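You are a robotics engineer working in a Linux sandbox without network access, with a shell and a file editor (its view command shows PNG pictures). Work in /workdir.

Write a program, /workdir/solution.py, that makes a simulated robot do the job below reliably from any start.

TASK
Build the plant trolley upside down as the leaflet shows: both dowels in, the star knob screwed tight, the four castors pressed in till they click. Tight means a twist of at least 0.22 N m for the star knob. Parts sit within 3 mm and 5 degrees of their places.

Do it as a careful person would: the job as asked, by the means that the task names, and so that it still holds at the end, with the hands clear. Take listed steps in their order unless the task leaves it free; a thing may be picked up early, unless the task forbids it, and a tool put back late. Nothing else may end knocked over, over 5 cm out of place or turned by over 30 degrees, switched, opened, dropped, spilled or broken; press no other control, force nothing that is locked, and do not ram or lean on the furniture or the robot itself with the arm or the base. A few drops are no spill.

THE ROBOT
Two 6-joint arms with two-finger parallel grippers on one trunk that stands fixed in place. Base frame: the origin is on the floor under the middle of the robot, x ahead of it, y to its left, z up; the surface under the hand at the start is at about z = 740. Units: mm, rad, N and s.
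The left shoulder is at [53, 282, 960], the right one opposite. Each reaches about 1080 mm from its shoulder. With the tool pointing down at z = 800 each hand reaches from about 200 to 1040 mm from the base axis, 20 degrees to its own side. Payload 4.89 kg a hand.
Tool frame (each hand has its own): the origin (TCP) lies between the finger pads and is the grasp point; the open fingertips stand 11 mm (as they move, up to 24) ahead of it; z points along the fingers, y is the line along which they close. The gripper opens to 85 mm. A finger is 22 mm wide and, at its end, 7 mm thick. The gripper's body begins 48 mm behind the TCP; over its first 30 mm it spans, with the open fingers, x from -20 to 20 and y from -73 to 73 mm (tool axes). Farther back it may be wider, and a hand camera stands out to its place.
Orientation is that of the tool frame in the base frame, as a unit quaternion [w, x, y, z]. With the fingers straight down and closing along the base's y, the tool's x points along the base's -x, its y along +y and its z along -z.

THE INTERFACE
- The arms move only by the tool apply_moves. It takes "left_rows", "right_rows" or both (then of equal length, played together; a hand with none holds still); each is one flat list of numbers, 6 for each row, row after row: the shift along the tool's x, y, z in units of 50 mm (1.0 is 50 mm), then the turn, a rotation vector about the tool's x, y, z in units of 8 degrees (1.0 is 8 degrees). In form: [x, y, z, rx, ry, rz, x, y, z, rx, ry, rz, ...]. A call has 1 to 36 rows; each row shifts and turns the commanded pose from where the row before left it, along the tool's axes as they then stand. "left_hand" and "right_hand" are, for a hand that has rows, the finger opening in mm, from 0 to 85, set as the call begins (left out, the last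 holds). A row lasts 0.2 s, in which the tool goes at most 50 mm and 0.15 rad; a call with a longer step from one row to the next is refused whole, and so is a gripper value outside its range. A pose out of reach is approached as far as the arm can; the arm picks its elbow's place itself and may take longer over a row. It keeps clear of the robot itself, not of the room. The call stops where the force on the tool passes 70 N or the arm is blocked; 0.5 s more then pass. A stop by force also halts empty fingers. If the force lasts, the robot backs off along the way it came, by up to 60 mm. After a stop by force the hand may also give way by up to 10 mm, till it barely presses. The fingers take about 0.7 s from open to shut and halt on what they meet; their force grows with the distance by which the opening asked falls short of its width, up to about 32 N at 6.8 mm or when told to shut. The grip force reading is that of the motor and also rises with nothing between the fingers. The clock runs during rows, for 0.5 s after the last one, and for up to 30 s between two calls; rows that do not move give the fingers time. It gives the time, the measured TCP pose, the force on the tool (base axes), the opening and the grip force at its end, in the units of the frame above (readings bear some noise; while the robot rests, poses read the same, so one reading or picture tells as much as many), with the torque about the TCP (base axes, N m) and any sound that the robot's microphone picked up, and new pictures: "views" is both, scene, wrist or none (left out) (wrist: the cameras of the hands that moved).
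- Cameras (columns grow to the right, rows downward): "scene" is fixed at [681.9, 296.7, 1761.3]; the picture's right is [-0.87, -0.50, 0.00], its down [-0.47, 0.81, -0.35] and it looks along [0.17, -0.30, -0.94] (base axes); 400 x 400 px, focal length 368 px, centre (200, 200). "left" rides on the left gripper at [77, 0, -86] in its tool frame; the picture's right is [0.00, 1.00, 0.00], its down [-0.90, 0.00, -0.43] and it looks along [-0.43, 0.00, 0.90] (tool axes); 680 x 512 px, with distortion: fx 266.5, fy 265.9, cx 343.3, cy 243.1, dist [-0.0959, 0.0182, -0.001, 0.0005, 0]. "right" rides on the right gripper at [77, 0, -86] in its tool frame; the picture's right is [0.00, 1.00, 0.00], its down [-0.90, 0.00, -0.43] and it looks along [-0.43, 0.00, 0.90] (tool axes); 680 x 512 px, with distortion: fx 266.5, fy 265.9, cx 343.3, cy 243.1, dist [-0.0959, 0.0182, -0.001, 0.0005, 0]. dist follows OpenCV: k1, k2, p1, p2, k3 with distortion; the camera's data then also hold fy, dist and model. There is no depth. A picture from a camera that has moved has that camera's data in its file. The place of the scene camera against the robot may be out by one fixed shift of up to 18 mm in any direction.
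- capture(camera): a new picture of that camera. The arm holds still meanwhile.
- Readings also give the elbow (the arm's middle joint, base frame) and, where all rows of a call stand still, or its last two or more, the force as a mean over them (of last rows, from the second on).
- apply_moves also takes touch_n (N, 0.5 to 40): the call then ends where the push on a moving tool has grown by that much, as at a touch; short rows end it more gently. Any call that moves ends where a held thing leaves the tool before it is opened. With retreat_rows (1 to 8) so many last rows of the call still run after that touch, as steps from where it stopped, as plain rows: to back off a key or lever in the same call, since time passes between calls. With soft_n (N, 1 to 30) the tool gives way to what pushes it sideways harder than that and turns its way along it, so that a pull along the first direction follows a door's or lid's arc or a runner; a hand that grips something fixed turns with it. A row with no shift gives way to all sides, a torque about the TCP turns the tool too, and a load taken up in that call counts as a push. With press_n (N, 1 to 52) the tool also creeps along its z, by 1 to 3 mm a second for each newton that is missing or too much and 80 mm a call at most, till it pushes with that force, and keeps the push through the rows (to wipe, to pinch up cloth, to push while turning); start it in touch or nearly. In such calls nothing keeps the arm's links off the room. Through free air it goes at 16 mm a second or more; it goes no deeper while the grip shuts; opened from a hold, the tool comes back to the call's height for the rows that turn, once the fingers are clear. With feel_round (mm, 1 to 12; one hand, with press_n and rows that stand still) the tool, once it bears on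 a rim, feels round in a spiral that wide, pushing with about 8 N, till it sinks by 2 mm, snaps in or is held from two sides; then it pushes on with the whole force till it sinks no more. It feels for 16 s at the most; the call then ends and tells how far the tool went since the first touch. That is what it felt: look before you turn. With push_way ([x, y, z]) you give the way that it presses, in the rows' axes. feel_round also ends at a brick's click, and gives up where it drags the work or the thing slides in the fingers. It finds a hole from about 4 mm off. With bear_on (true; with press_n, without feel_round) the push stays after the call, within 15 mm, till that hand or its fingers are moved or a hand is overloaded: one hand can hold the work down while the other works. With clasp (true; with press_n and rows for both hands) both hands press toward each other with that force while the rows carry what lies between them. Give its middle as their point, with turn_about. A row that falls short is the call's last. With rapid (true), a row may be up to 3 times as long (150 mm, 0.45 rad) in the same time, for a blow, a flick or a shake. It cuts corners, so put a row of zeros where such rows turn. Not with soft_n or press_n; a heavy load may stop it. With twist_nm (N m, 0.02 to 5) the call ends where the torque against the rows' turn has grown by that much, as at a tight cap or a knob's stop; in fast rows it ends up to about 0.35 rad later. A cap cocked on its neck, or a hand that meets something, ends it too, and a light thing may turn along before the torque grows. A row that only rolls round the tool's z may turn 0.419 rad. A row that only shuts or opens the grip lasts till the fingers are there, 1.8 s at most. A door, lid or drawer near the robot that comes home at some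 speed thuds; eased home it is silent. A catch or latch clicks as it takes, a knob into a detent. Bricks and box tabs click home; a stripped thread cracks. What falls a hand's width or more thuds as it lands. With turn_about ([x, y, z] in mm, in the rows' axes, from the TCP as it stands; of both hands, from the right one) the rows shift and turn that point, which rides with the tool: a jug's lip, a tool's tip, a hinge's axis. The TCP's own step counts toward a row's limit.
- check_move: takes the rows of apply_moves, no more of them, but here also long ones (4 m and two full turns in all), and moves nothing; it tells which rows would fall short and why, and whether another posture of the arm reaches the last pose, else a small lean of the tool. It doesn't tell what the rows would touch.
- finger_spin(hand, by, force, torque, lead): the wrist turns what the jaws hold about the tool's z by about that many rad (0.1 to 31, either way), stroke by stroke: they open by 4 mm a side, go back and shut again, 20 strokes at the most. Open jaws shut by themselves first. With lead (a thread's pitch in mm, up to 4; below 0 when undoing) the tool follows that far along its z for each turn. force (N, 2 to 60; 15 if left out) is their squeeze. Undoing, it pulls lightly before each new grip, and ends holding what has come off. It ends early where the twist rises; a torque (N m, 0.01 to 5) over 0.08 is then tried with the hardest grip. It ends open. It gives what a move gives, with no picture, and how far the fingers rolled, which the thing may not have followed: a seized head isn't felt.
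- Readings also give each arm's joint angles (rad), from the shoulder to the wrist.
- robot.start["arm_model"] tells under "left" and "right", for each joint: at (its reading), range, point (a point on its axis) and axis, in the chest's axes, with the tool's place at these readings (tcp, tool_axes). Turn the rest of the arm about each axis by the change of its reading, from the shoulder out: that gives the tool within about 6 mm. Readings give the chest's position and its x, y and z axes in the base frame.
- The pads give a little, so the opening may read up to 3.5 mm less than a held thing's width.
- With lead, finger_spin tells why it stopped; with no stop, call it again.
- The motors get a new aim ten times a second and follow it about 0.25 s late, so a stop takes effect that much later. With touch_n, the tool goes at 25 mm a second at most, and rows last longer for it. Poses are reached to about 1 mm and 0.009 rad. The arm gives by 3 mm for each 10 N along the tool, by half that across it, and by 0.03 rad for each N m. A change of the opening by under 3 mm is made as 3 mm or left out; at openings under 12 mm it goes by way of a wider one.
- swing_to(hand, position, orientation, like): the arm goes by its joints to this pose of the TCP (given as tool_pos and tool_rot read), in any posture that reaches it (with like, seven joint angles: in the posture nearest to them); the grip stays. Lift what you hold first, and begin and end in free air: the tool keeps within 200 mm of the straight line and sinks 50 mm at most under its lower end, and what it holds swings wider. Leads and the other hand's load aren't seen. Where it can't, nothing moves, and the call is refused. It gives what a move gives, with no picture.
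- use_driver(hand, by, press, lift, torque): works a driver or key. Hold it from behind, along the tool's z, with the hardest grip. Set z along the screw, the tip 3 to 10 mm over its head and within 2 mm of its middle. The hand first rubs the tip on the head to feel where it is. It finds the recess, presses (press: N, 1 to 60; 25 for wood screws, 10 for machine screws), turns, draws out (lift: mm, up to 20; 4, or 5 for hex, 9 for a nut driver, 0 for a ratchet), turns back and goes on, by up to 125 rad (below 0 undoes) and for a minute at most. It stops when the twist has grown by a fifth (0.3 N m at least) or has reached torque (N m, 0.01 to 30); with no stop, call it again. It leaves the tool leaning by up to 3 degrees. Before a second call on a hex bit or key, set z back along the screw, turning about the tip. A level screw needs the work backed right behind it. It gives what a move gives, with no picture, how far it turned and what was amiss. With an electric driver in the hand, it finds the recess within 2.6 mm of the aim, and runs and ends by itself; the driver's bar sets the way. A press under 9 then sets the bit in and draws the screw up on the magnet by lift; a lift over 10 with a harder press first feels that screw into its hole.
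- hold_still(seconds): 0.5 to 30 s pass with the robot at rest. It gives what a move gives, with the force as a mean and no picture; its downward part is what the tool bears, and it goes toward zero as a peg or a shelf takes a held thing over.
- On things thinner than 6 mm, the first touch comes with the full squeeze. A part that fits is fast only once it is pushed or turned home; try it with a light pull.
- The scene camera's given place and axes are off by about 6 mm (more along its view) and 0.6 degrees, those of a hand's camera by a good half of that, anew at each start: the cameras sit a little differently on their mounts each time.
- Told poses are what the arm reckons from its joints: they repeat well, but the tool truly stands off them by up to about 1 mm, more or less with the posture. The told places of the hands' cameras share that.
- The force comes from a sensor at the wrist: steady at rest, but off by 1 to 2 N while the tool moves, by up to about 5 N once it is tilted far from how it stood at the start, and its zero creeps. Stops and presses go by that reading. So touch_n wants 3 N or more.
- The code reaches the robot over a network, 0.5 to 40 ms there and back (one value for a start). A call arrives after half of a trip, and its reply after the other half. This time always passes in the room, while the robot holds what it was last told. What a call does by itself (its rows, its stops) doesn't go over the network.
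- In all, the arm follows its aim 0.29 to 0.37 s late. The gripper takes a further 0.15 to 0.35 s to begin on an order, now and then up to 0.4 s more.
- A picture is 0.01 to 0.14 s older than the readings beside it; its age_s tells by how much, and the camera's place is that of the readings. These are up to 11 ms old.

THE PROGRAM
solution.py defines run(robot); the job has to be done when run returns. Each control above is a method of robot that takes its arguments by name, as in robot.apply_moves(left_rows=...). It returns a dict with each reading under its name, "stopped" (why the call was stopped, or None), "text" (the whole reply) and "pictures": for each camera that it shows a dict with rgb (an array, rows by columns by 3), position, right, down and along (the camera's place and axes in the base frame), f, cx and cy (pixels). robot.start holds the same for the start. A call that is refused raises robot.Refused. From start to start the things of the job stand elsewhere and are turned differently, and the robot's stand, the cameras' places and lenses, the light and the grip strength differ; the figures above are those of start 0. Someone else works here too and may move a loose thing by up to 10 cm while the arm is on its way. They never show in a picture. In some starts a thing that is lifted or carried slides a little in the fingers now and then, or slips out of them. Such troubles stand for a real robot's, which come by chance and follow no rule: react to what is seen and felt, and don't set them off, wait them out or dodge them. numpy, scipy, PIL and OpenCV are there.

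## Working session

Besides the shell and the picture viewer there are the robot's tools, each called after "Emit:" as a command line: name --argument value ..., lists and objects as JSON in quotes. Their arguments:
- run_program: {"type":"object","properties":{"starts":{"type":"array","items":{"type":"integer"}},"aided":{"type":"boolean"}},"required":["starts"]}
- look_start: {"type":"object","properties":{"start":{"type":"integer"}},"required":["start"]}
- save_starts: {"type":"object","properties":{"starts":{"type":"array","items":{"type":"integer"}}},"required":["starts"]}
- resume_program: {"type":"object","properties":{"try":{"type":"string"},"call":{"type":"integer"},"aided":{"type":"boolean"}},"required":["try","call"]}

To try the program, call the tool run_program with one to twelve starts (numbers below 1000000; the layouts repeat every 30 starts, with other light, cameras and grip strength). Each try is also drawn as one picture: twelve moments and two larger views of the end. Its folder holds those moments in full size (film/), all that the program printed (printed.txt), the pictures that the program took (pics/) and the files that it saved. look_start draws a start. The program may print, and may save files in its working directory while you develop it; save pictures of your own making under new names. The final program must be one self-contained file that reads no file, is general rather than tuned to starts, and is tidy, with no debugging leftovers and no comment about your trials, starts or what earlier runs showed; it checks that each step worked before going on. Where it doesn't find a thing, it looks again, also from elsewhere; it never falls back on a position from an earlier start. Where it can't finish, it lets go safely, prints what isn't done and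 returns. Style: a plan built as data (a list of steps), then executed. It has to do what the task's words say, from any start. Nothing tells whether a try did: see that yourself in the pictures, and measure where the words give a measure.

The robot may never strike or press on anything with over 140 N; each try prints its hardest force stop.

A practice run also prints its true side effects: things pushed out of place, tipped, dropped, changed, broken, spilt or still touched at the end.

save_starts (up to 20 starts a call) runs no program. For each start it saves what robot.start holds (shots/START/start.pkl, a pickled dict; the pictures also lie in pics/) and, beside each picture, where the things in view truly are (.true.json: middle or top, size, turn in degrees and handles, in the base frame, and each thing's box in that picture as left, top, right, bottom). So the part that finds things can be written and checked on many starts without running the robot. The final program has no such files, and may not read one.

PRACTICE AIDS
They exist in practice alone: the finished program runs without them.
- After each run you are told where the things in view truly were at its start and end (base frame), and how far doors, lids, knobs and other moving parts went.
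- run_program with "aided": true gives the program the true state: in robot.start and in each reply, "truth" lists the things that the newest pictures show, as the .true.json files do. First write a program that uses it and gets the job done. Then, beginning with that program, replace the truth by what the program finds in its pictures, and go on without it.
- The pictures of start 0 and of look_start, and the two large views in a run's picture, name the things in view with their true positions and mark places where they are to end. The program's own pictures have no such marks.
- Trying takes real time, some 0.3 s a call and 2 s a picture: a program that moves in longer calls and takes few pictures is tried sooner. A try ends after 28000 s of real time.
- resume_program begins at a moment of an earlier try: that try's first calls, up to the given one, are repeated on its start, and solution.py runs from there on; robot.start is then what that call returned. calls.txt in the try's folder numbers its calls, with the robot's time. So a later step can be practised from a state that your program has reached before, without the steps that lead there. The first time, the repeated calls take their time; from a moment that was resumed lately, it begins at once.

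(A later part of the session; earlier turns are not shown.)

```bash
cd /workdir; cat src/d_vision.py
```

```text
# -------------------------------------------------------------------- vision

def paint(canvas, pixels, value):
    cv2.fillConvexPoly(canvas, cv2.convexHull(np.round(pixels * 16).astype(np.int32)), float(value), shift=4)


def tone(rgb):
    """Redness, blueness and brightness, in logarithms."""
    return np.log(np.maximum(rgb, 1)) @ np.float32([[1, 0, 1 / 3], [-1, -1, 1 / 3], [0, 1, 1 / 3]])


class View:
    """A picture from a hand's camera."""

    def __init__(self, picture, arm):
        self.arm, self.hand = arm, Thing(None, arm.pose, gripper(round(arm.gap)))
        self.told = shift(picture["position"])
        axes = np.transpose([picture["right"], picture["down"], picture["along"]])
        self.told[:3, :3] = Rotation.from_matrix(axes).as_matrix()
        self.focal = np.array([picture["f"], picture.get("fy", picture["f"])])
        self.centre = np.array([picture["cx"], picture["cy"]])
        self.distortion = picture.get("dist", np.zeros(5))
        self.image = cv2.GaussianBlur(picture["rgb"].astype(np.float32), (0, 0), 0.7)

    @property
    def camera(self):
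        return self.told @ self.arm.mount

    def project(self, points):
        camera = self.camera
        x, y, z = np.moveaxis((points - place(camera)) @ camera[:3, :3], -1, 0)
        x, y = x / np.maximum(z, 1.0), y / np.maximum(z, 1.0)
        k1, k2, p1, p2, k3 = self.distortion
        r2 = np.minimum(x * x + y * y, 4.0)
        scale = 1 + r2 * (k1 + r2 * (k2 + r2 * k3)) + 2 * (p2 * x + p1 * y)
        return np.stack([x * scale + p2 * r2, y * scale + p1 * r2], -1) * self.focal + self.centre

    def outline(self, thing, others):
        """The points and tangents of those marks of the thing that this view should show."""
        eye = place(self.camera)
        points, tangents, first, second = np.swapaxes(thing.shape.marks @ thing.pose[:3, :3].T, 0, 1)
        points = points + thing.at
        facing = [((eye - points) * normals).sum(1) > 0 for normals in (first, second)]
        sharp = (first * second).sum(1) < 0.6
        pixels, size = self.project(points), np.array(self.image.shape[1::-1])
        keep = ((facing[0] != facing[1]) | (sharp & facing[0])) & np.all((pixels > 6) & (pixels < size - 7), 1)
        if tilt_of(thing.pose) < 20:
            keep &= thing.shape.marks[:, 0, 2] > thing.shape.socket
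        points, tangents = points[keep], tangents[keep]
        rays, shown = unit(points - eye), np.ones(len(points), bool)
        for cover in {thing, self.hand, *others}:
            offset = cover.at - eye
            near = np.flatnonzero(offset @ offset - (rays @ offset) ** 2 < cover.shape.radius ** 2)
            if len(near):
                local = carry(inverse(cover.pose), np.vstack([eye, points[near]]))
                margin = -0.1 if cover is thing else 0.8
                shown[near] &= ~np.any([solid.hides(local[1:], local[0], margin) for solid in cover.shape.solids], 0)
        return points[shown], tangents[shown]

    def measure(self, points, tangents, window):
        """For each mark: pixels to the nearest edge, that edge's strength, pixels per mm of shift, its weight."""
        pixels = self.project(points)
        stretches = self.project(points + tangents) - pixels
        normals = unit(stretches) @ [[0, 1], [-1, 0]]
        steps = np.arange(-window - 1, window + 1.1, 0.5)
        grid = (pixels[:, None] + normals[:, None] * steps[:, None]).astype(np.float32)
        profile = cv2.remap(self.image, grid, None, cv2.INTER_CUBIC, borderMode=cv2.BORDER_REPLICATE)
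        slope = norm(profile[:, 2:] - profile[:, :-2])
        left, middle, right = slope[:, :-2], slope[:, 1:-1], slope[:, 2:]
        merit = np.sqrt(middle) * np.exp(-(steps[2:-2] / window) ** 2) * ((middle >= left) & (middle > right))
        best = np.arange(len(points)), merit.argmax(1)
        fine = (left - right)[best] / np.minimum((left + right - 2 * middle)[best], -1e-3) / 4
        strength = np.clip((middle[best] - 2.5) / 10, 0, 1) * (merit[best] > 0)
        gain = ((self.project(points + 0.1 * np.eye(3)[:, None]) - pixels) * normals).sum(2).T * 10
        return steps[2:-2][best[1]] + np.clip(fine, -0.3, 0.3), strength, gain, np.minimum(norm(stretches), 7) / 4

    def likeness(self, colour, known):
        """Two layers: how well each pixel has the colour, and whether it is free of the known things."""
        middle = self.image.shape[1] // 2
        palm = np.median(self.image[-70:-10, middle - 30:middle + 30], (0, 1))
        wanted = tone(np.minimum(np.array(colour) * palm / 70, 252))
        spread = [0.033, 0.05, 0.27] + np.abs(tone(np.array(colour))) * [0.15, 0.1, 0]
        match = np.exp(-0.5 * (((tone(self.image) - wanted) / spread) ** 2).sum(2)).astype(np.float32)
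        free = np.ones_like(match)
        for thing in (self.hand, *known):
            for corners in thing.pieces():
                paint(free, self.project(corners), 0)
        free = cv2.erode(free, np.ones((5, 5)))
        return np.dstack([match * free, free])

    def flatten(self, layers, xs, ys, z):
        """The layers as they lie on a level plane, x down the rows."""
        points = np.dstack([*np.meshgrid(xs, ys, indexing="ij"), np.full((len(xs), len(ys)), z)])
        return cv2.remap(layers, self.project(points).astype(np.float32), None, cv2.INTER_LINEAR)


def leverage(frame, points, gain):
    """Pixels that the points move for each mm along and each degree about the frame's axes."""
    axes = frame[:3, :3]
    return np.c_[gain @ axes, np.radians(np.cross(points - place(frame), gain)) @ axes]


def fit(sightings, slack, others=(), windows=(5, 3, 2, 2), mount_slack=None, nudge=0.0):
    """Moves things till their marks lie on the edges in the pictures, and notes their support.

    sightings: (thing, view) pairs. slack: for each thing that may move, how far it is likely to be
    off (mm along and degrees about the base's axes; the tool's, if it is held). With mount_slack the
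    camera's mount is fitted too. The fit begins so far off the first thing's pose as nudge says.
    """
    arm = sightings[0][1].arm
    frames = {thing: arm.pose if thing is arm.load else shift(thing.at) for thing in slack}
    start, mount = {thing: thing.pose for thing in slack}, arm.mount
    spread = np.r_[np.ravel(list(slack.values())), mount_slack or [1e-3] * 6]
    change = np.zeros(len(spread))
    change[:6] = nudge

    def apply():
        moves = [shift(x[:3]) @ turn(x[3:]) for x in change.reshape(-1, 6)]
        for thing, move in zip(slack, moves):
            thing.pose = frames[thing] @ move @ inverse(frames[thing]) @ start[thing]
        if mount_slack:
            arm.mount = mount @ moves[-1]

    apply()
    for window in windows:
        rows, misses, hits = [np.diag(1 / spread)], [-change / spread], {thing: np.array([0.0, 3.0]) for thing, _ in sightings}
        for thing, view in sightings:
            points, tangents = (np.vstack(column) for column in zip(*(view.outline(part, others) for part in (thing, *thing.riders))))
            if len(points) == 0:
                continue
            miss, strength, gain, length = view.measure(points, tangents, window)
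            row = np.zeros((len(points), len(spread)))
            row[:, -6:] = -leverage(view.camera, points, gain)
            if thing in slack:
                first = 6 * list(slack).index(thing)
                row[:, first:first + 6] = leverage(frames[thing], points, gain)
            weight = np.sqrt(length * strength / (1 + (3 * miss / window) ** 2))
            rows.append(row * weight[:, None])
            misses.append(miss * weight)
            hits[thing] += length @ (strength * np.exp(-(miss / 1.3) ** 2)), length.sum()
        change += np.linalg.lstsq(np.vstack(rows), np.concatenate(misses), rcond=None)[0]
        apply()
    for thing, (found, total) in hits.items():
        thing.support = found / total


def refine(thing, views, slack, others):
    """Fits one thing, also from starts some way off; one of those must do clearly better to count."""
    start, results = thing.pose, []
    for nudge in [np.zeros(6)] + [sign * 1.3 * step for step in np.diag(slack) if step.max() > 2.5 for sign in (-1, 1)]:
        thing.pose = start
        fit([(thing, view) for view in views], {thing: slack}, others, (6, 4, 3, 2, 2), nudge=nudge)
        results.append((thing.support - 0.04 * nudge.any(), thing.support, thing.pose))
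    _, thing.support, thing.pose = max(results, key=lambda result: result[0])


def levelled(thing):
    """The pose nearest to the thing's own in which it lies in one of its rests."""
    ups = np.array([(rest @ twin)[2, :3] for rest in thing.kind.rests for twin in thing.kind.twins]) @ thing.pose[:3, :3].T
    up = ups[ups[:, 2].argmax()]
    return turn_about(thing.at, unit(np.cross(up, UP)) * np.degrees(np.arccos(min(up[2], 1)))) @ thing.pose


def locate(thing, views, others):
    """Fits a thing that is not held. It is taken to lie level unless the pictures say otherwise."""
    before = Thing(thing.kind, levelled(thing))
    refine(thing, views, [4] * 6, others)
    after = Thing(thing.kind, levelled(thing))
    rest = [other for other in others if other is not thing]
    for level in (before, after):
        fit([(level, view) for view in views], {level: [4, 4, 4, 0.05, 0.05, 4]}, rest, (6, 4, 3, 2, 2))
    level = max(before, after, key=lambda level: level.support)
    if level.support > thing.support - 0.06:
        thing.pose, thing.support = level.pose, level.support


def seat_camera(view):
    """A first correction of the camera's mount, from where the picture shows the open pads."""
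    results = []
    for nudge in product(range(-9, 10, 3), range(-9, 10, 3), range(-12, 13, 4), [0], [0], [0]):
        view.arm.mount = np.eye(4)
        fit([(view.hand, view)], {}, mount_slack=[6, 6, 8, 0.01, 0.01, 0.01], nudge=nudge)
        results.append((view.hand.support, view.arm.mount))
    view.arm.mount = max(results, key=lambda result: result[0])[1]


def stencil(kind, pose, cell):
    """A filter that answers 1 where the kind's colour lies as this pose shows it from above, with none around."""
    half = int(kind.shape.radius / cell) + 4
    inside = np.zeros((2 * half + 1, 2 * half + 1), np.float32)
    for index, corners in sorted(enumerate(Thing(kind, pose).pieces()), key=lambda piece: piece[1][:, 2].max()):
        paint(inside, corners[:, 1::-1] / cell + half, index < kind.coloured)
    around = cv2.dilate(inside, cv2.getStructuringElement(cv2.MORPH_ELLIPSE, (7, 7))) - inside
    return inside / inside.sum() - around / around.sum()


def hunches(kind, rests, views, centre, reach, known):
    """Rough poses, best first, at which the views show the kind's colour in its shape."""
    cell = np.clip(kind.shape.radius / 25, 1.5, 6)
    xs, ys = (np.arange(-far, far, cell) + middle for far, middle in zip(reach, centre))
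    alike = [thing for thing in known if norm(np.subtract(thing.kind.colour, kind.colour)) < 55]
    layers = [view.likeness(kind.colour, alike) for view in views]

    @lru_cache
    def plane(z):
        total = sum(view.flatten(layer, xs, ys, z) for view, layer in zip(views, layers))
        return total[..., 0] / (total[..., 1] + 0.3)

    found = []
    for rest in rests:
        period = kind.period if abs(rest[2, 2]) > 0.99 else 360
        poses = [turn(yaw * UP) @ rest for yaw in range(0, period, 4 if kind.shape.radius > 100 else 15)]
        lift = max(corners[:, 2].max() for corners in Thing(kind, rest).pieces()[:kind.coloured]) / 2
        levels = 8 * (round((TABLE + kind.height(rest) + lift) / 8) + np.arange(7))
        scores, heights = [], []
        for pose in poses:
            kernel = stencil(kind, pose, cell)
            stack = np.array([cv2.filter2D(plane(z), -1, kernel, borderType=cv2.BORDER_CONSTANT) for z in levels])
            scores.append(stack.max(0))
            heights.append(stack.argmax(0).astype(np.uint8))
        scores = np.array(scores)
        for k, i, j in np.argwhere((scores > 0.08) & (scores == maximum_filter(scores, (3, 7, 7), mode="wrap"))):
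            found.append((scores[k, i, j], shift(xs[i], ys[j], levels[heights[k][i, j]] - lift) @ poses[k]))
    return sorted(found, key=lambda hunch: -hunch[0])


def search(kind, rests, views, centre, reach, known, tries=10):
    """The best match of the kind within reach (x, y) of the centre, or None."""
    matches, best = [], 0.0
    for score, pose in hunches(kind, rests, views, centre, reach, known)[:tries]:
        thing, weight = Thing(kind, pose), score ** 0.3
        if 0.8 * weight < best:
            break
        best_views = sorted(views, key=lambda view: -len(view.outline(thing, known)[0]) / norm(thing.at - place(view.camera)))[:4]
        fit([(thing, view) for view in best_views], {thing: [6] * 6}, known, (9, 6, 4, 3, 2, 2))
        matches.append((weight, thing, best_views))
        best = max(best, weight * thing.support)
    found = []
    for weight, thing, best_views in sorted(matches, key=lambda match: -match[0] * match[1].support)[:3]:
        if thing.support > 0.25 and weight * thing.support > 0.7 * best:
            locate(thing, best_views, known)
            found += [(weight * thing.support, thing)] * int(thing.support > 0.45)
    return max(found, key=lambda match: match[0])[1] if found else None
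```

```bash
cd /workdir; cat src/e_arms.py src/f_floor.py src/g_planner.py
```

```text
# ---------------------------------------------------------------------- arms

STILL = np.zeros(6)


class Arm:
    """One arm: its reach, its last readings and the pose that it was last told (aim)."""

    def __init__(self, robot, side):
        self.robot, self.side = robot, side
        model = robot.start["arm_model"][side]
        points, axes = np.array(model["point"]), np.array(model["axis"])
        self.shoulder = robot.start["chest position"] + points[0] @ robot.start["chest axes"]
        self.offset = (points[5] - points[0]) @ axes[1]
        self.length = norm(np.cross(np.diff(points[[0, 3, 4]], axis=0), axes[1])).sum()
        self.link = abs((points[6] - points[5]) @ axes[5])
        self.hand = (model["tcp"] - points[5]) @ model["tool_axes"][2]
        self.roll_limit = np.degrees(model["range"][6][1])
        self.mount = np.eye(4)      # how the camera stands off its told place
        self.load = self.grip = self.hold = None    # the held thing, its grip and its pose in the tool's axes
        self.origin = None          # the pose from which that thing was taken
        self.dropped, self.heard = [], ""
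        self.read(robot.start)
        self.aim = self.pose

    def read(self, reply):
        def value(name):
            return np.array(reply[f"{self.side}_{name}"], float)
        self.pose = shift(value("tool_pos"))
        self.pose[:3, :3] = Rotation.from_quat(np.roll(value("tool_rot"), -1)).as_matrix()
        self.force, self.torque, self.gap = value("contact_force"), value("ft_torque"), float(value("finger_gap"))
        self.stopped = reply["stopped"]
        self.heard += reply.get("heard") or ""

    def posture(self, tools):
        """For tool poses: the arm's bearing, the reach to spare, the last joint's roll and the wrist's height."""
        pointing = tools[..., :3, 2]
        wrist = place(tools) - self.hand * pointing - self.shoulder
        swing = np.radians(bearing(wrist)) - np.arcsin(np.clip(self.offset / norm(wrist[..., :2]), -1, 1))
        sideways = np.stack([-np.sin(swing), np.cos(swing), 0 * swing], -1)
        link = unit(np.cross(pointing, sideways))
        wrist = wrist - self.link * link
        roll = bearing(np.einsum("...i,...ij->...j", -link, tools[..., :3, :2]))
        return np.degrees(swing), self.length - norm(np.cross(wrist, sideways)), roll, wrist[..., 2] + self.shoulder[2]

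    def strain(self, tools):
        """What it costs to work in these poses: nothing far from every limit, infinite beyond one."""
        _, spare, roll, height = self.posture(tools)
        margins = np.array([(spare - 7) / 30, (self.roll_limit - 2.5 - np.abs(roll)) / 6,
                            (height - TABLE - 80) / 40, (tools[..., 2, 2] + 0.47) / -0.1])
        return np.where(margins.min(0) < 0, np.inf, 0.3 * np.maximum(1 - margins, 0).sum(0))

    def reaches(self, tool):
        _, spare, roll, _ = self.posture(tool)
        return spare > 1.5 and abs(roll) < self.roll_limit - 0.5

    def facing(self, point, angle, lean):
        """An attitude at the point, turned off the arm's own bearing to the side that the wrist is on."""
        roll = self.posture(self.aim)[2]
        side = -np.sign(roll if abs(roll) > 60 else self.shoulder[1])
        return attitude(self.posture(shift(point) @ attitude(0, 0))[0] + side * angle, lean)

    def drawn_in(self, tools):
        """A row of poses, each moved toward the shoulder as far as it and its neighbours need."""
        inward = unit((self.shoulder - place(tools)) * [1, 1, 0])
        steps = np.arange(0, 400, 4)
        trials = np.repeat(tools[None], len(steps), 0)
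        trials[..., :3, 3] += steps[:, None, None] * inward
        needed = steps[(self.posture(trials)[1] > 7).argmax(0)]
        order = np.arange(len(tools))
        tools = tools.copy()
        tools[:, :3, 3] += (needed - 20 * np.abs(order[:, None] - order)).max(1)[:, None] * inward
        return tools

    def route(self, goal):
        """Poses from the aim to the goal, turning the way round that the last joint allows."""
        ends = np.array([self.aim, goal])
        swing, _, roll, _ = self.posture(ends)
        about = np.diff(swing + roll)[0]
        yaw = about + wrap(np.diff(bearing(ends[:, :3, 1]))[0] - about)
        tip = turn_of(inverse(self.aim) @ turn(-yaw * UP) @ goal)
        way = place(goal) - place(self.aim)
        shares = np.linspace(0, 1, 2 + int(max(norm(way) / 35, np.hypot(yaw, norm(tip)) / 7.5)))
        return self.drawn_in(np.array([shift(share * way) @ turn_about(place(self.aim), share * yaw * UP)
                                       @ self.aim @ turn(share * tip) for share in shares]))

    def rows_to(self, goal, step):
        """Rows for a straight move of the aim to the goal. They are rounded as the robot would round them."""
        start, move = self.aim, inverse(self.aim) @ goal
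        way, swing, rows = place(move), turn_of(move), []
        for share in np.linspace(0, 1, 2 + int(max(norm(way) / step, norm(swing) / 8) * 0.98))[1:]:
            row = inverse(self.aim) @ start @ shift(share * way) @ turn(share * swing)
            row = np.r_[place(row), turn_of(row)].round(1)
            self.aim = self.aim @ shift(row[:3]) @ turn(row[3:])
            rows.append(row / [50, 50, 50, 8, 8, 8])
        return rows

    def move(self, *goals, step=45, wait=0, rest=2, jaws=None, **options):
        """Straight through the goals, with still rows before (wait) and after (rest)."""
        rows = [STILL] * wait + [row for goal in goals for row in self.rows_to(goal, step)] + [STILL] * rest
        if jaws is not None:
            options[f"{self.side}_hand"] = float(jaws)
        for first in range(0, len(rows), 36):
            options[f"{self.side}_rows"] = np.ravel(rows[first:first + 36]).tolist()
            self.read(self.robot.apply_moves(**options))
            if self.stopped:
                self.aim = self.pose
                break
        if self.load:
            self.load.pose = self.pose @ self.hold
            if self.gap < self.grip.width - 6 or "left the tool" in (self.stopped or ""):
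                self.dropped.append(self.load)
                self.load = None
                raise Trouble(f"the {self.dropped[-1].kind.name} slipped out of the fingers")

    def deviation(self):
        """How far the measured pose stands off the aim, in mm or about as many degrees."""
        error = inverse(self.aim) @ self.pose
        return max(norm(place(error)), 1.3 * norm(turn_of(error)))

    def trim(self, allowed=0.45):
        """In free air: takes out a deviation that is more than allowed."""
        goal = self.aim
        for _ in range(2):
            if self.deviation() > allowed:
                self.aim = self.pose
                self.move(goal)

    @property
    def push(self):
        """How far the aim lies under the measured pose."""
        return place(self.pose)[2] - place(self.aim)[2]

    def ease(self):
        """Takes the downward push off."""
        if self.push > 1:
            self.move(raised(self.aim, self.push - 0.5), step=8)

    def look(self):
        return View(self.robot.capture(camera=self.side)["pictures"][self.side], self)


# --------------------------------------------------------------------- floor

def disc(radius):
    return cv2.getStructuringElement(cv2.MORPH_ELLIPSE, (2 * round(radius / Floor.CELL) + 1,) * 2)


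class Floor:
    """Heights on a grid over the table: those that are known (sure) and those that are feared."""
    CELL = 2.5
    XS, YS = np.arange(200, 1400, CELL), np.arange(-900, 900, CELL)

    def __init__(self):
        self.ground = np.full((len(self.XS), len(self.YS)), TABLE, np.float32)
        self.clutter = self.ground + 60
        self.bare = np.zeros(self.ground.shape, np.uint8)
        self.furnish([])

    def cells(self, points):
        return (points[..., :2] - [self.XS[0], self.YS[0]]) / self.CELL

    def survey(self, views, things, mat_level):
        """Tells the mat and the bare table by their colours. Anything else on the mat is a low holder."""
        def plain(colour, z):
            total = sum(view.flatten(view.likeness(colour, things), self.XS, self.YS, z) for view in views)
            return cv2.morphologyEx(np.uint8(total[..., 0] > 0.2 * total[..., 1] + 0.01), cv2.MORPH_CLOSE, disc(3))

        mat = plain(MAT_COLOUR, mat_level)
        _, labels, sizes, _ = cv2.connectedComponentsWithStats(cv2.morphologyEx(mat, cv2.MORPH_OPEN, disc(5)))
        extent = np.zeros_like(mat)
        if len(sizes) > 1:
            largest = np.uint8(labels == 1 + sizes[1:, cv2.CC_STAT_AREA].argmax())
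            paint(extent, cv2.boxPoints(cv2.minAreaRect(cv2.findNonZero(largest))), 1)
        self.bare = cv2.morphologyEx(plain(TABLE_COLOUR, TABLE), cv2.MORPH_CLOSE, disc(20)) & ~extent
        self.ground = np.where(extent, mat_level, TABLE).astype(np.float32)
        near_mat = cv2.dilate(extent, disc(30))
        self.clutter = self.ground + np.float32(np.where(mat & extent | self.bare, 0, np.where(near_mat, 12, 60)))

    def furnish(self, things):
        """Puts these things, and no others, on the map."""
        tops = np.zeros_like(self.ground)
        for corners in sorted((corners for thing in things for corners in thing.pieces()), key=lambda c: c[:, 2].max()):
            paint(tops, self.cells(corners)[:, ::-1], corners[:, 2].max())
        self.sure = np.maximum(self.ground, tops)
        self.feared = np.maximum(self.clutter, cv2.dilate(tops, disc(3)))
        self.shunned = cv2.dilate(self.feared, disc(20))

    def depth(self, heights, points):
        """How far the deepest of the points (along the last axis but one) lies under these heights."""
        i, j = np.moveaxis(np.clip(self.cells(points).round(), 0, np.array(heights.shape) - 1).astype(int), -1, 0)
        return (heights[i, j] - points[..., 2]).max(-1)

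    def crowding(self, points):
        return np.maximum(self.depth(self.sure, points), 0) + np.clip(self.depth(self.feared, points) + 1, 0, 20) / 12

    def clearings(self, radius, near):
        """A few places near the point with room for a thing of that radius on the bare table."""
        room = cv2.distanceTransform(self.bare & (self.sure == TABLE), cv2.DIST_L2, 5) * self.CELL
        i, j = np.nonzero(room > min(radius, room.max() - 5))
        places, found = np.c_[self.XS[i], self.YS[j], np.full(len(i), TABLE)], []
        while len(places) and len(found) < 4 and room.max() > 30:
            found.append(places[norm(places - near).argmin()])
            places = places[norm(places - found[-1]) > 100]
        return found


# ------------------------------------------------------------ choosing grips

@dataclass
class Transfer:
    """One arm takes the thing, which has the pose start, to the pose end: its goal or a place to lay it down."""
    cost: float
    arm: Arm
    grip: Grip
    thing: Thing
    start: np.ndarray
    end: np.ndarray
    final: bool


def effort(arm, grip, tools, floor, blind=0.5):
    """What it costs to grip in these tool poses. With the camera underneath, the hand sees little."""
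    cost = arm.strain(tools) + blind * (tools[..., 2, 0] < -0.1)
    reached = np.isfinite(cost)
    cost[reached] += floor.crowding(carry(tools[reached], hand_points(grip.opening)))
    return cost


def fitting_effort(arm, grip, goals, stroke, floor):
    if not grip.final:
        return np.full(len(goals), np.inf)
    tools = np.array([goals @ turn(-angle * UP) @ grip.tool for angle in {0, stroke}])
    unbroken = np.ptp(arm.posture(tools)[2], axis=0) < 150
    return np.where(unbroken, effort(arm, grip, tools, floor, blind=3).sum(0), np.inf)


def best_transfer(arms, things, goal, floor, everything, failures):
    """The cheapest first leg that brings one of the things (all of a kind) with its foot to the goal.

    If no grip suits both ends, the thing is laid on the table, as often as needed, for a change of grip.
    Tool poses like those in failures cost more.
    """
    kind, ways = things[0].kind, list(product(arms, things[0].kind.grips))
    twins, goals = np.array(kind.twins), np.array([goal @ turn(yaw * UP) @ shift(np.negative(kind.foot)) for yaw in kind.yaws])
    floor.furnish(everything)
    middle = np.mean([arm.shoulder for arm in arms], 0) + 660 * ALONG
    lays = np.reshape([shift(spot + kind.height(rest) * UP) @ turn(yaw * UP) @ rest for spot, rest, yaw in
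                       product(floor.clearings(kind.shape.radius + 35, middle), kind.lays, range(0, 360, 20))], (-1, 4, 4))
    fitting = np.array([fitting_effort(arm, grip, goals, kind.stroke, floor) for arm, grip in ways])
    handling = np.array([effort(arm, grip, lays[:, None] @ twins @ grip.tool, floor) for arm, grip in ways])
    grip_costs = np.array([[grip.cost] for _, grip in ways])
    onward = np.full(len(lays), np.inf)
    for _ in range(4):
        end_costs = np.c_[fitting, handling[:, :, 0] + onward + 2.5] + grip_costs
        onward = (handling.min(2) + end_costs.min(1)[:, None]).min(0)

    ends, options = np.vstack([goals, lays]), []
    for thing in things:
        floor.furnish([other for other in everything if other is not thing])
        starts = thing.pose @ twins
        for (arm, grip), end_cost in zip(ways, end_costs):
            tools = starts @ grip.approach
            cost = effort(arm, grip, tools, floor)
            for failure in failures:
                cost += 1.5 * np.exp(-(((tools - failure) / [0.4, 0.4, 0.4, 20]) ** 2).sum((1, 2)))
            if np.isfinite(cost.min() + end_cost.min()):
                rolls = [arm.posture(poses)[2] for poses in (arm.aim, tools[:, None], ends @ grip.tool)]
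                cost = cost[:, None] + end_cost + np.abs(rolls[1] - rolls[0]) / 2000 + np.abs(rolls[2] - rolls[1]) / 400
                i, j = np.unravel_index(cost.argmin(), cost.shape)
                options.append(Transfer(cost[i, j], arm, grip, thing, starts[i], ends[j], j < len(goals)))
    if not options:
        raise Trouble(f"no hand can bring the {kind.name} from where it lies to its place")
    return min(options, key=lambda option: option.cost)
```

```bash
cd /workdir; cat src/h_cell.py src/i_plan.py
```

```text
# ------------------------------------------------------------------ the cell

STIFFNESS = 1.6     # N for each mm that a hand is told to go beyond what it bears on
MISSED = 4.5        # a part that bears so far above its place has missed the hole


class Cell:
    """The two arms, what is known of the table, and the skills that the plan is carried out with."""

    def __init__(self, robot, wanted):
        self.arms = [Arm(robot, side) for side in ("left", "right")]
        self.floor = Floor()
        self.deck, self.loose = None, []
        self.missing = [(kind, None) for kind in wanted]    # with the place where each was last
        self.failures = []

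    @property
    def fitted(self):
        return [self.deck, *self.deck.riders] if self.deck else []

    @property
    def things(self):
        return self.fitted + self.loose

    def part(self, kind):
        return next(thing for thing in self.fitted if thing.kind is kind)

    # ---- moving through free air

    def travel(self, arm, goal, jaws=None):
        """To the goal or as near as the arm reaches, no higher over things than needed."""
        self.floor.furnish([thing for thing in self.things if thing is not arm.load])
        points = hand_points(round(max(arm.gap, jaws or 0)))
        if arm.load:
            points = np.vstack([points, carry(arm.hold, arm.load.shape.points)])
        if arm.deviation() > 1:
            arm.aim = arm.pose
        way = arm.route(goal)
        lifts = np.maximum(self.floor.depth(self.floor.shunned, carry(way, points)) + 10, 0)
        order = np.arange(len(way))
        lifts = (lifts - 6 * np.maximum(np.abs(order[:, None] - order) - 1, 0)).max(1)
        high = arm.drawn_in(np.array([raised(pose, lift) for pose, lift in zip(way, lifts)]))
        arm.move(*high, way[-1], jaws=jaws)
        if arm.stopped:
            raise Trouble(f"the {arm.side} arm met something on its way")
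        arm.trim(1.3)

    def park(self, arm):
        point = arm.shoulder + [560, 40 * np.sign(arm.shoulder[1]), 70]
        if norm(place(arm.aim) - point) > 20:
            self.travel(arm, shift(point) @ arm.facing(point, 30, 20))

    def make_room_for(self, arm):
        for other in self.arms:
            if other is not arm:
                self.park(other)

    # ---- finding things

    def look_at(self, arm, point, angle, distance):
        """A picture of the point from so far off, with the hand leaning toward it from one side."""
        self.make_room_for(arm)
        self.travel(arm, shift(point) @ arm.facing(point, angle, 32) @ shift(-15, 0, -distance), jaws=None if arm.load else 85)
        return arm.look()

    def look_round(self, arm, point, distance=150):
        return [self.look_at(arm, point, angle, distance + extra) for angle, extra in ((25, 40), (70, 0))]

    def find_deck(self):
        """Its pose, roughly. Of the octagon's eight ways round, the holes or the last pose tell the right one."""
        for (ahead, aside), arm in product(((800, 130), (850, 400), (600, 0)), self.arms):
            point = np.array([ahead, aside * np.sign(arm.shoulder[1]), TABLE])
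            view = self.look_at(arm, point, 25, 260)
            if not self.deck:
                seat_camera(view)
            found = search(DECK, DECK.rests, [view], point, (400, 450), [], tries=4)
            if found:
                decks = [Thing(DECK, levelled(found) @ turn(yaw * UP)) for yaw in range(0, 360, 45)]
                if self.deck:
                    return max(decks, key=lambda deck: deck.pose[:3, 0] @ self.deck.pose[:3, 0])
                for deck in decks:
                    fit([(deck, view)], {deck: [4, 4, 4, 0.05, 0.05, 2]})
                return max(decks, key=lambda deck: deck.support)
        raise Trouble("the deck is nowhere to be seen")

    def calibrate(self):
        """Finds the deck, and fits each camera's mount on it and on the pads."""
        self.deck = deck = self.find_deck()
        for arm in self.arms:
            views = self.look_round(arm, deck.at - 30 * ALONG, 110)
            seat_camera(views[0])
            fit([(thing, view) for view in views for thing in (deck, view.hand)], {deck: [8, 8, 8, 0.05, 0.05, 4]},
                windows=(12, 9, 6, 4, 3, 2, 2), mount_slack=[2, 2, 2, 0.4, 0.4, 0.4])
            if deck.support < 0.5:
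                raise Trouble(f"the {arm.side} camera does not show the deck clearly")

    def follow_deck(self):
        self.deck.pose = self.find_deck().pose
        arm = min(self.arms, key=lambda arm: arm.load is not None)
        refine(self.deck, self.look_round(arm, self.deck.at - 30 * ALONG), [6, 6, 6, 0.05, 0.05, 3], self.things)

    def survey(self):
        """Looks over the table for the missing parts, and maps it."""
        deck, views = self.deck, []
        for arm in reversed(self.arms):
            side = np.sign(arm.shoulder[1]) * ACROSS
            views.append(self.look_at(arm, deck.at + 40 * ALONG + 100 * side, 45, 170))
            views += self.look_round(arm, deck.at - 70 * ALONG + 290 * side)
            views.append(self.look_at(arm, deck.at - 260 * ALONG + 60 * side, 25, 200))
        for any_rest in (False, True):
            self.take_stock(views, deck.at, (300, 520), any_rest)
        self.floor.survey(views, self.things, deck.at[2] - DECK.height(UPRIGHT))

    def take_stock(self, views, centre, reach, any_rest=True):
        for entry in list(self.missing):
            kind = entry[0]
            thing = search(kind, kind.rests if any_rest else kind.rests[:1], views, centre, reach, self.things)
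            if thing:
                self.missing = [other for other in self.missing if other is not entry]
                self.loose.append(thing)

    def lose(self, thing):
        self.loose.remove(thing)
        self.missing.append((thing.kind, thing.at))

    def loose_parts(self, kind):
        """The loose parts of a kind. What went missing is looked for where it was last, then everywhere."""
        for last in [last for _, last in self.missing if last is not None]:
            point = np.r_[last[:2], self.deck.at[2]]
            for arm in sorted(self.arms, key=lambda arm: norm(arm.shoulder - point)):
                if any(other is last for _, other in self.missing):
                    self.take_stock(self.look_round(arm, point), point, (220, 220))
        self.missing = [(lost, None) for lost, _ in self.missing]
        if not any(thing.kind is kind for thing in self.loose):
            self.survey()
        things = [thing for thing in self.loose if thing.kind is kind]
        if not things:
            raise Trouble(f"no {kind.name} is to be seen")
        return things

    # ---- taking and leaving

    def pick(self, transfer):
        arm, thing, grip = transfer.arm, transfer.thing, transfer.grip
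        self.make_room_for(arm)
        thing.pose, views = transfer.start, []
        for back, up in ((60, 65), (0, 45)):
            tool = thing.pose @ grip.approach
            self.travel(arm, shift(up * UP - back * unit(tool[:3, 2] * [1, 1, 0])) @ tool, jaws=85)
            views.append(arm.look())
        start = thing.pose
        locate(thing, views, self.things)
        latest = Thing(thing.kind, thing.pose)
        fit([(latest, views[-1])], {latest: [0.5] * 6}, [other for other in self.things if other is not thing])
        if min(thing.support, latest.support) < 0.4:
            thing.pose = start
            self.lose(thing)
            raise Trouble(f"the {thing.kind.name} is not where it was")
        tool = thing.pose @ grip.approach
        if not arm.reaches(tool):
            raise Trouble(f"the {thing.kind.name} lies out of reach of that grip")
        self.failures.append(tool)
        arm.move(raised(tool, 32), jaws=grip.opening)
        arm.trim()
        arm.move(raised(tool, 6), step=4, touch_n=8, rest=0)
        if not arm.stopped:
            arm.move(tool, step=3, touch_n=8)
        if norm(place(arm.pose) - place(tool)) > 2.5:
            self.withdraw(arm)
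            raise Trouble(f"the hand met something above the {thing.kind.name}")
        arm.move(wait=2, jaws=0)
        if not -3.5 < arm.gap - grip.width < 2:
            self.let_go(arm, grip)
            self.lose(thing)
            raise Trouble(f"the fingers did not get the {thing.kind.name} as meant")
        self.failures.pop()
        error = inverse(arm.pose) @ tool
        arm.hold = shift(place(error) * [1, 0, 1]) @ turn(turn_of(error) * ACROSS) @ inverse(grip.tool)
        arm.load, arm.grip, arm.origin = thing, grip, arm.pose @ arm.hold
        arm.move(raised(arm.aim, 20), step=8, rest=0)

    def withdraw(self, arm, height=50):
        arm.move(*arm.drawn_in(np.array([raised(arm.pose, height * share) for share in (0.5, 1)])), step=20)

    def let_go(self, arm, grip):
        arm.load = None
        arm.move(wait=3, jaws=grip.opening)
        self.withdraw(arm)

    def check_hold(self, arm, view):
        """Sees whether the held thing has slid in the fingers."""
        thing = arm.load
        for _ in range(2):
            refine(thing, [view], [4, 0.2, 4, 0.1, 5, 0.15], [])
        slid, support = thing.pose, thing.support
        thing.pose = arm.pose @ arm.hold
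        refine(thing, [view], [0.5, 0.2, 0.5, 0.1, 0.3, 0.15], [])
        if support > max(thing.support + 0.06, 0.4):
            thing.pose, thing.support = slid, support
        arm.hold = inverse(arm.pose) @ thing.pose

    def lower(self, arm, tool):
        """Straight down till the load bears, feeling for the hole if that is early. Returns how far short it ends."""
        def short():
            return place(arm.pose)[2] - place(tool)[2]

        arm.move(raised(tool, -3), step=3, touch_n=5)
        for _ in range(2):
            if short() > MISSED:
                before = short()
                arm.move(raised(arm.aim, -2), step=2, rest=0)
                arm.move(rest=5, press_n=8, feel_round=4, push_way=(-UP @ arm.aim[:3, :3]).tolist())
                if short() > before - 3:
                    break
                if short() > MISSED:
                    arm.move(raised(arm.aim, -short() - 3), step=3, touch_n=5)
        return short()

    def lay_down(self, arm, pose):
        self.travel(arm, raised(pose, 22) @ inverse(arm.hold))
        self.check_hold(arm, arm.look())
        arm.move(raised(pose, 22) @ inverse(arm.hold))
        arm.trim()
        self.lower(arm, pose @ inverse(arm.hold))
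        arm.ease()
        self.let_go(arm, arm.grip)

    def recover(self):
        """After trouble: notes what was dropped, puts back what is still held and lifts the hands."""
        for arm in self.arms:
            if arm.load:
                try:
                    self.withdraw(arm, 30)
                    self.lay_down(arm, arm.origin)
                except Trouble as trouble:
                    print(trouble)
                    self.let_go(arm, arm.grip)
            while arm.dropped:
                self.lose(arm.dropped.pop())
                self.withdraw(arm, 30)

    # ---- fitting

    def offer(self, arm, step, work, seat):
        """Brings the held part into its place, seat being its pose in the work's axes, without force."""
        def tool(height):
            return raised(work.pose @ seat @ inverse(arm.hold), height)

        def look():
            view = arm.look()
            self.check_hold(arm, view)
            refine(self.deck, [view], [3, 3, 1, 0.1, 0.1, 2.6], self.things)
            if work is not self.deck:
                refine(work, [view], [0.3, 0.3, 0.1, 0.03, 0.03, 0.2], self.things)
            return self.deck.support

        for _ in range(3):
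            self.travel(arm, shift(-45 * unit(tool(0)[:3, 2] * [1, 1, 0])) @ tool(step.entry + 25))
            if look() < 0.4:
                self.follow_deck()
                continue
            self.travel(arm, tool(step.entry + 8))
            look()
            if not arm.reaches(tool(0)):
                break
            arm.move(tool(step.entry + 4))
            arm.trim()
            short = self.lower(arm, tool(step.rest))
            if short <= MISSED:
                return
            self.withdraw(arm, step.entry + 20 - short)
        raise Trouble(f"the {arm.load.kind.name} does not go in")

    def press(self, arm, force, until=None):
        """Pushes straight down with up to so much force, or till the sound until is heard, and eases off."""
        arm.heard = ""
        for share in (0.8, 1, 1):
            more = share * force / STIFFNESS - arm.push
            if more > 1.5 and not (until and until in arm.heard):
                arm.move(raised(arm.aim, -more), step=4)
        arm.ease()

    def push_home(self, arm):
        self.press(arm, 12)

    def click_in(self, arm):
        self.press(arm, 33, until="snap")
        if "snap" not in arm.heard:
            raise Trouble(f"the {arm.load.kind.name} did not click")

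    def screw_tight(self, arm, pitch=1.25):
        """Turns the held knob clockwise, stroke by stroke, till it pries the jaws apart or holds the wrist back.

        Either takes about 0.5 N m.
        """
        knob, grip, stroke = arm.load, arm.grip, arm.load.kind.stroke
        axis, start = knob.at, raised(arm.aim, arm.push)

        def arc(first, last, push=0.0):
            return [raised(turn_about(axis, -angle * UP) @ start, -push - angle * pitch / 360)
                    for angle in np.linspace(first, last, 1 + int(np.ceil(abs(last - first) / 7.5)))[1:]]

        def turned(pose):
            return -turn_of(pose @ inverse(start))[2]

        arm.move(*arc(0, stroke, push=4))
        arm.move(*arc(stroke - 1, stroke))
        idle = arm.force[2]
        arm.move(raised(arm.aim, 4), step=4)
        if idle - arm.force[2] < 3:
            arm.move(*arc(stroke, 0, push=-6))
            raise Trouble("the thread did not take")
        arm.move(raised(arm.aim, -4), step=4)
        arm.load, snug = None, arm.gap
        for _ in range(60):
            arm.move(*arc(stroke, 0), wait=5, jaws=grip.opening)
            arm.trim(1.2)
            start = raised(start, -stroke * pitch / 360)
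            arm.move(*arc(0, stroke), wait=5, jaws=0, twist_nm=0.45)
            snug = min(snug, arm.gap)
            if abs(arm.gap - grip.width) > 4:
                break
            angle, lags, signs = turned(arm.pose) if arm.stopped else stroke, [], 0
            while angle < stroke + 5 and (lags or arm.stopped or arm.gap > snug + 0.6):
                arm.move(*arc(angle, angle + 2.5))
                angle += 2.5
                lags.append(angle - turned(arm.pose))
                signs = signs + 1 if arm.gap > snug + 0.25 or lags[-1] > lags[0] + 1.2 else 0
                if signs == 2:
                    arm.move(*arc(angle, angle - 1))
                    return
        self.let_go(arm, grip)
        raise Trouble("the star knob does not come tight")

    def confirm(self, arm, thing, work, seat):
        """Lets go and sees that the part sits in its place."""
        self.let_go(arm, arm.grip)
        views = []
        for back in (0, 60):
            self.travel(arm, shift(-back * unit(arm.aim[:3, 2] * [1, 1, 0])) @ arm.aim, jaws=85)
            views.append(arm.look())
        refine(self.deck, views, [2, 2, 1, 0.1, 0.1, 2.6], self.things)
        locate(thing, views, self.things)
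        error = inverse(work.pose @ seat) @ thing.pose
        foot = carry(error, np.array([thing.kind.foot]))[0] - thing.kind.foot
        off = norm(np.r_[foot[:2], max(foot[2], 0)])
        askew = norm(turn_of(error)) if len(thing.kind.yaws) == 2 else tilt_of(error)
        if thing.support < 0.4:
            self.lose(thing)
            raise Trouble(f"the {thing.kind.name} is not seen in its place")
        if off > 2.8 or askew > 4.5:
            raise Trouble(f"the {thing.kind.name} sits {off:.1f} mm and {askew:.0f} degrees off its place")
        self.loose.remove(thing)
        self.deck.take_on(thing)

    def fit_part(self, step, onto, spot):
        self.failures = []
        for _ in range(12):
            try:
                things, work = self.loose_parts(step.kind), self.part(onto)
                goal = work.pose @ shift(spot) @ turn(step.yaw * UP)
                in_the_way = [thing for thing in things if norm(thing.at - place(goal)) < thing.shape.radius + 10]
                transfer = best_transfer(self.arms, in_the_way or things, goal, self.floor, self.things, self.failures)
                seat = inverse(work.pose) @ transfer.end
                self.pick(transfer)
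                if not transfer.final:
                    self.lay_down(transfer.arm, transfer.end)
                    continue
                self.offer(transfer.arm, step, work, seat)
                step.fasten(self, transfer.arm)
                return self.confirm(transfer.arm, transfer.thing, work, seat)
            except Trouble as trouble:
                print(f"{step.name}: {trouble}")
                self.recover()
        raise Trouble("it failed too often")

    def carry_out(self, step):
        """Fills the step's places, the farthest first."""
        for onto, spot in sorted(step.places, key=lambda entry: -norm((self.part(entry[0]).pose @ shift(entry[1]))[:2, 3])):
            self.fit_part(step, onto, spot)


# ---------------------------------------------------------------------- plan

@dataclass
class Step:
    name: str
    kind: Kind
    places: list        # for each part: what it is fitted to, and where its foot ends in that part's axes
    entry: float        # so far above that it first meets the work
    fasten: callable
    rest: float = 0.0   # so far above that it rests before it is made fast
    yaw: float = 0.0


PLAN = [
    Step("put in the dowels", DOWEL, [(DECK, (x, 0, -10)) for x in (-60, 60)], 10, Cell.push_home),
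    Step("lay the lower batten over stud and dowels", LOWER, [(DECK, (0, 0, 0))], 27, Cell.push_home),
    Step("lay the upper batten across it", UPPER, [(LOWER, (0, 0, -9))], 27, Cell.push_home, yaw=90),
    Step("screw the star knob tight", KNOB, [(DECK, (0, 0, 18))], 9, Cell.screw_tight, rest=7.5),
    Step("press in the castors", CASTOR, [(batten, (x, 0, 9)) for batten in (LOWER, UPPER) for x in (-100, 100)],
         15, Cell.click_in, rest=3),
]


def run(robot):
    cell = Cell(robot, [step.kind for step in PLAN for _ in step.places])
    to_do = list(PLAN)
    try:
        cell.calibrate()
        cell.survey()
        while to_do:
            cell.carry_out(to_do[0])
            print("done:", to_do.pop(0).name)
    except (Trouble, robot.Refused) as trouble:
        print(f"stopped: {trouble}; not done:", ", ".join(step.name for step in to_do))
        cell.recover()
    for arm in cell.arms:
        try:
            cell.park(arm)
        except (Trouble, robot.Refused) as trouble:
            print(trouble)
```

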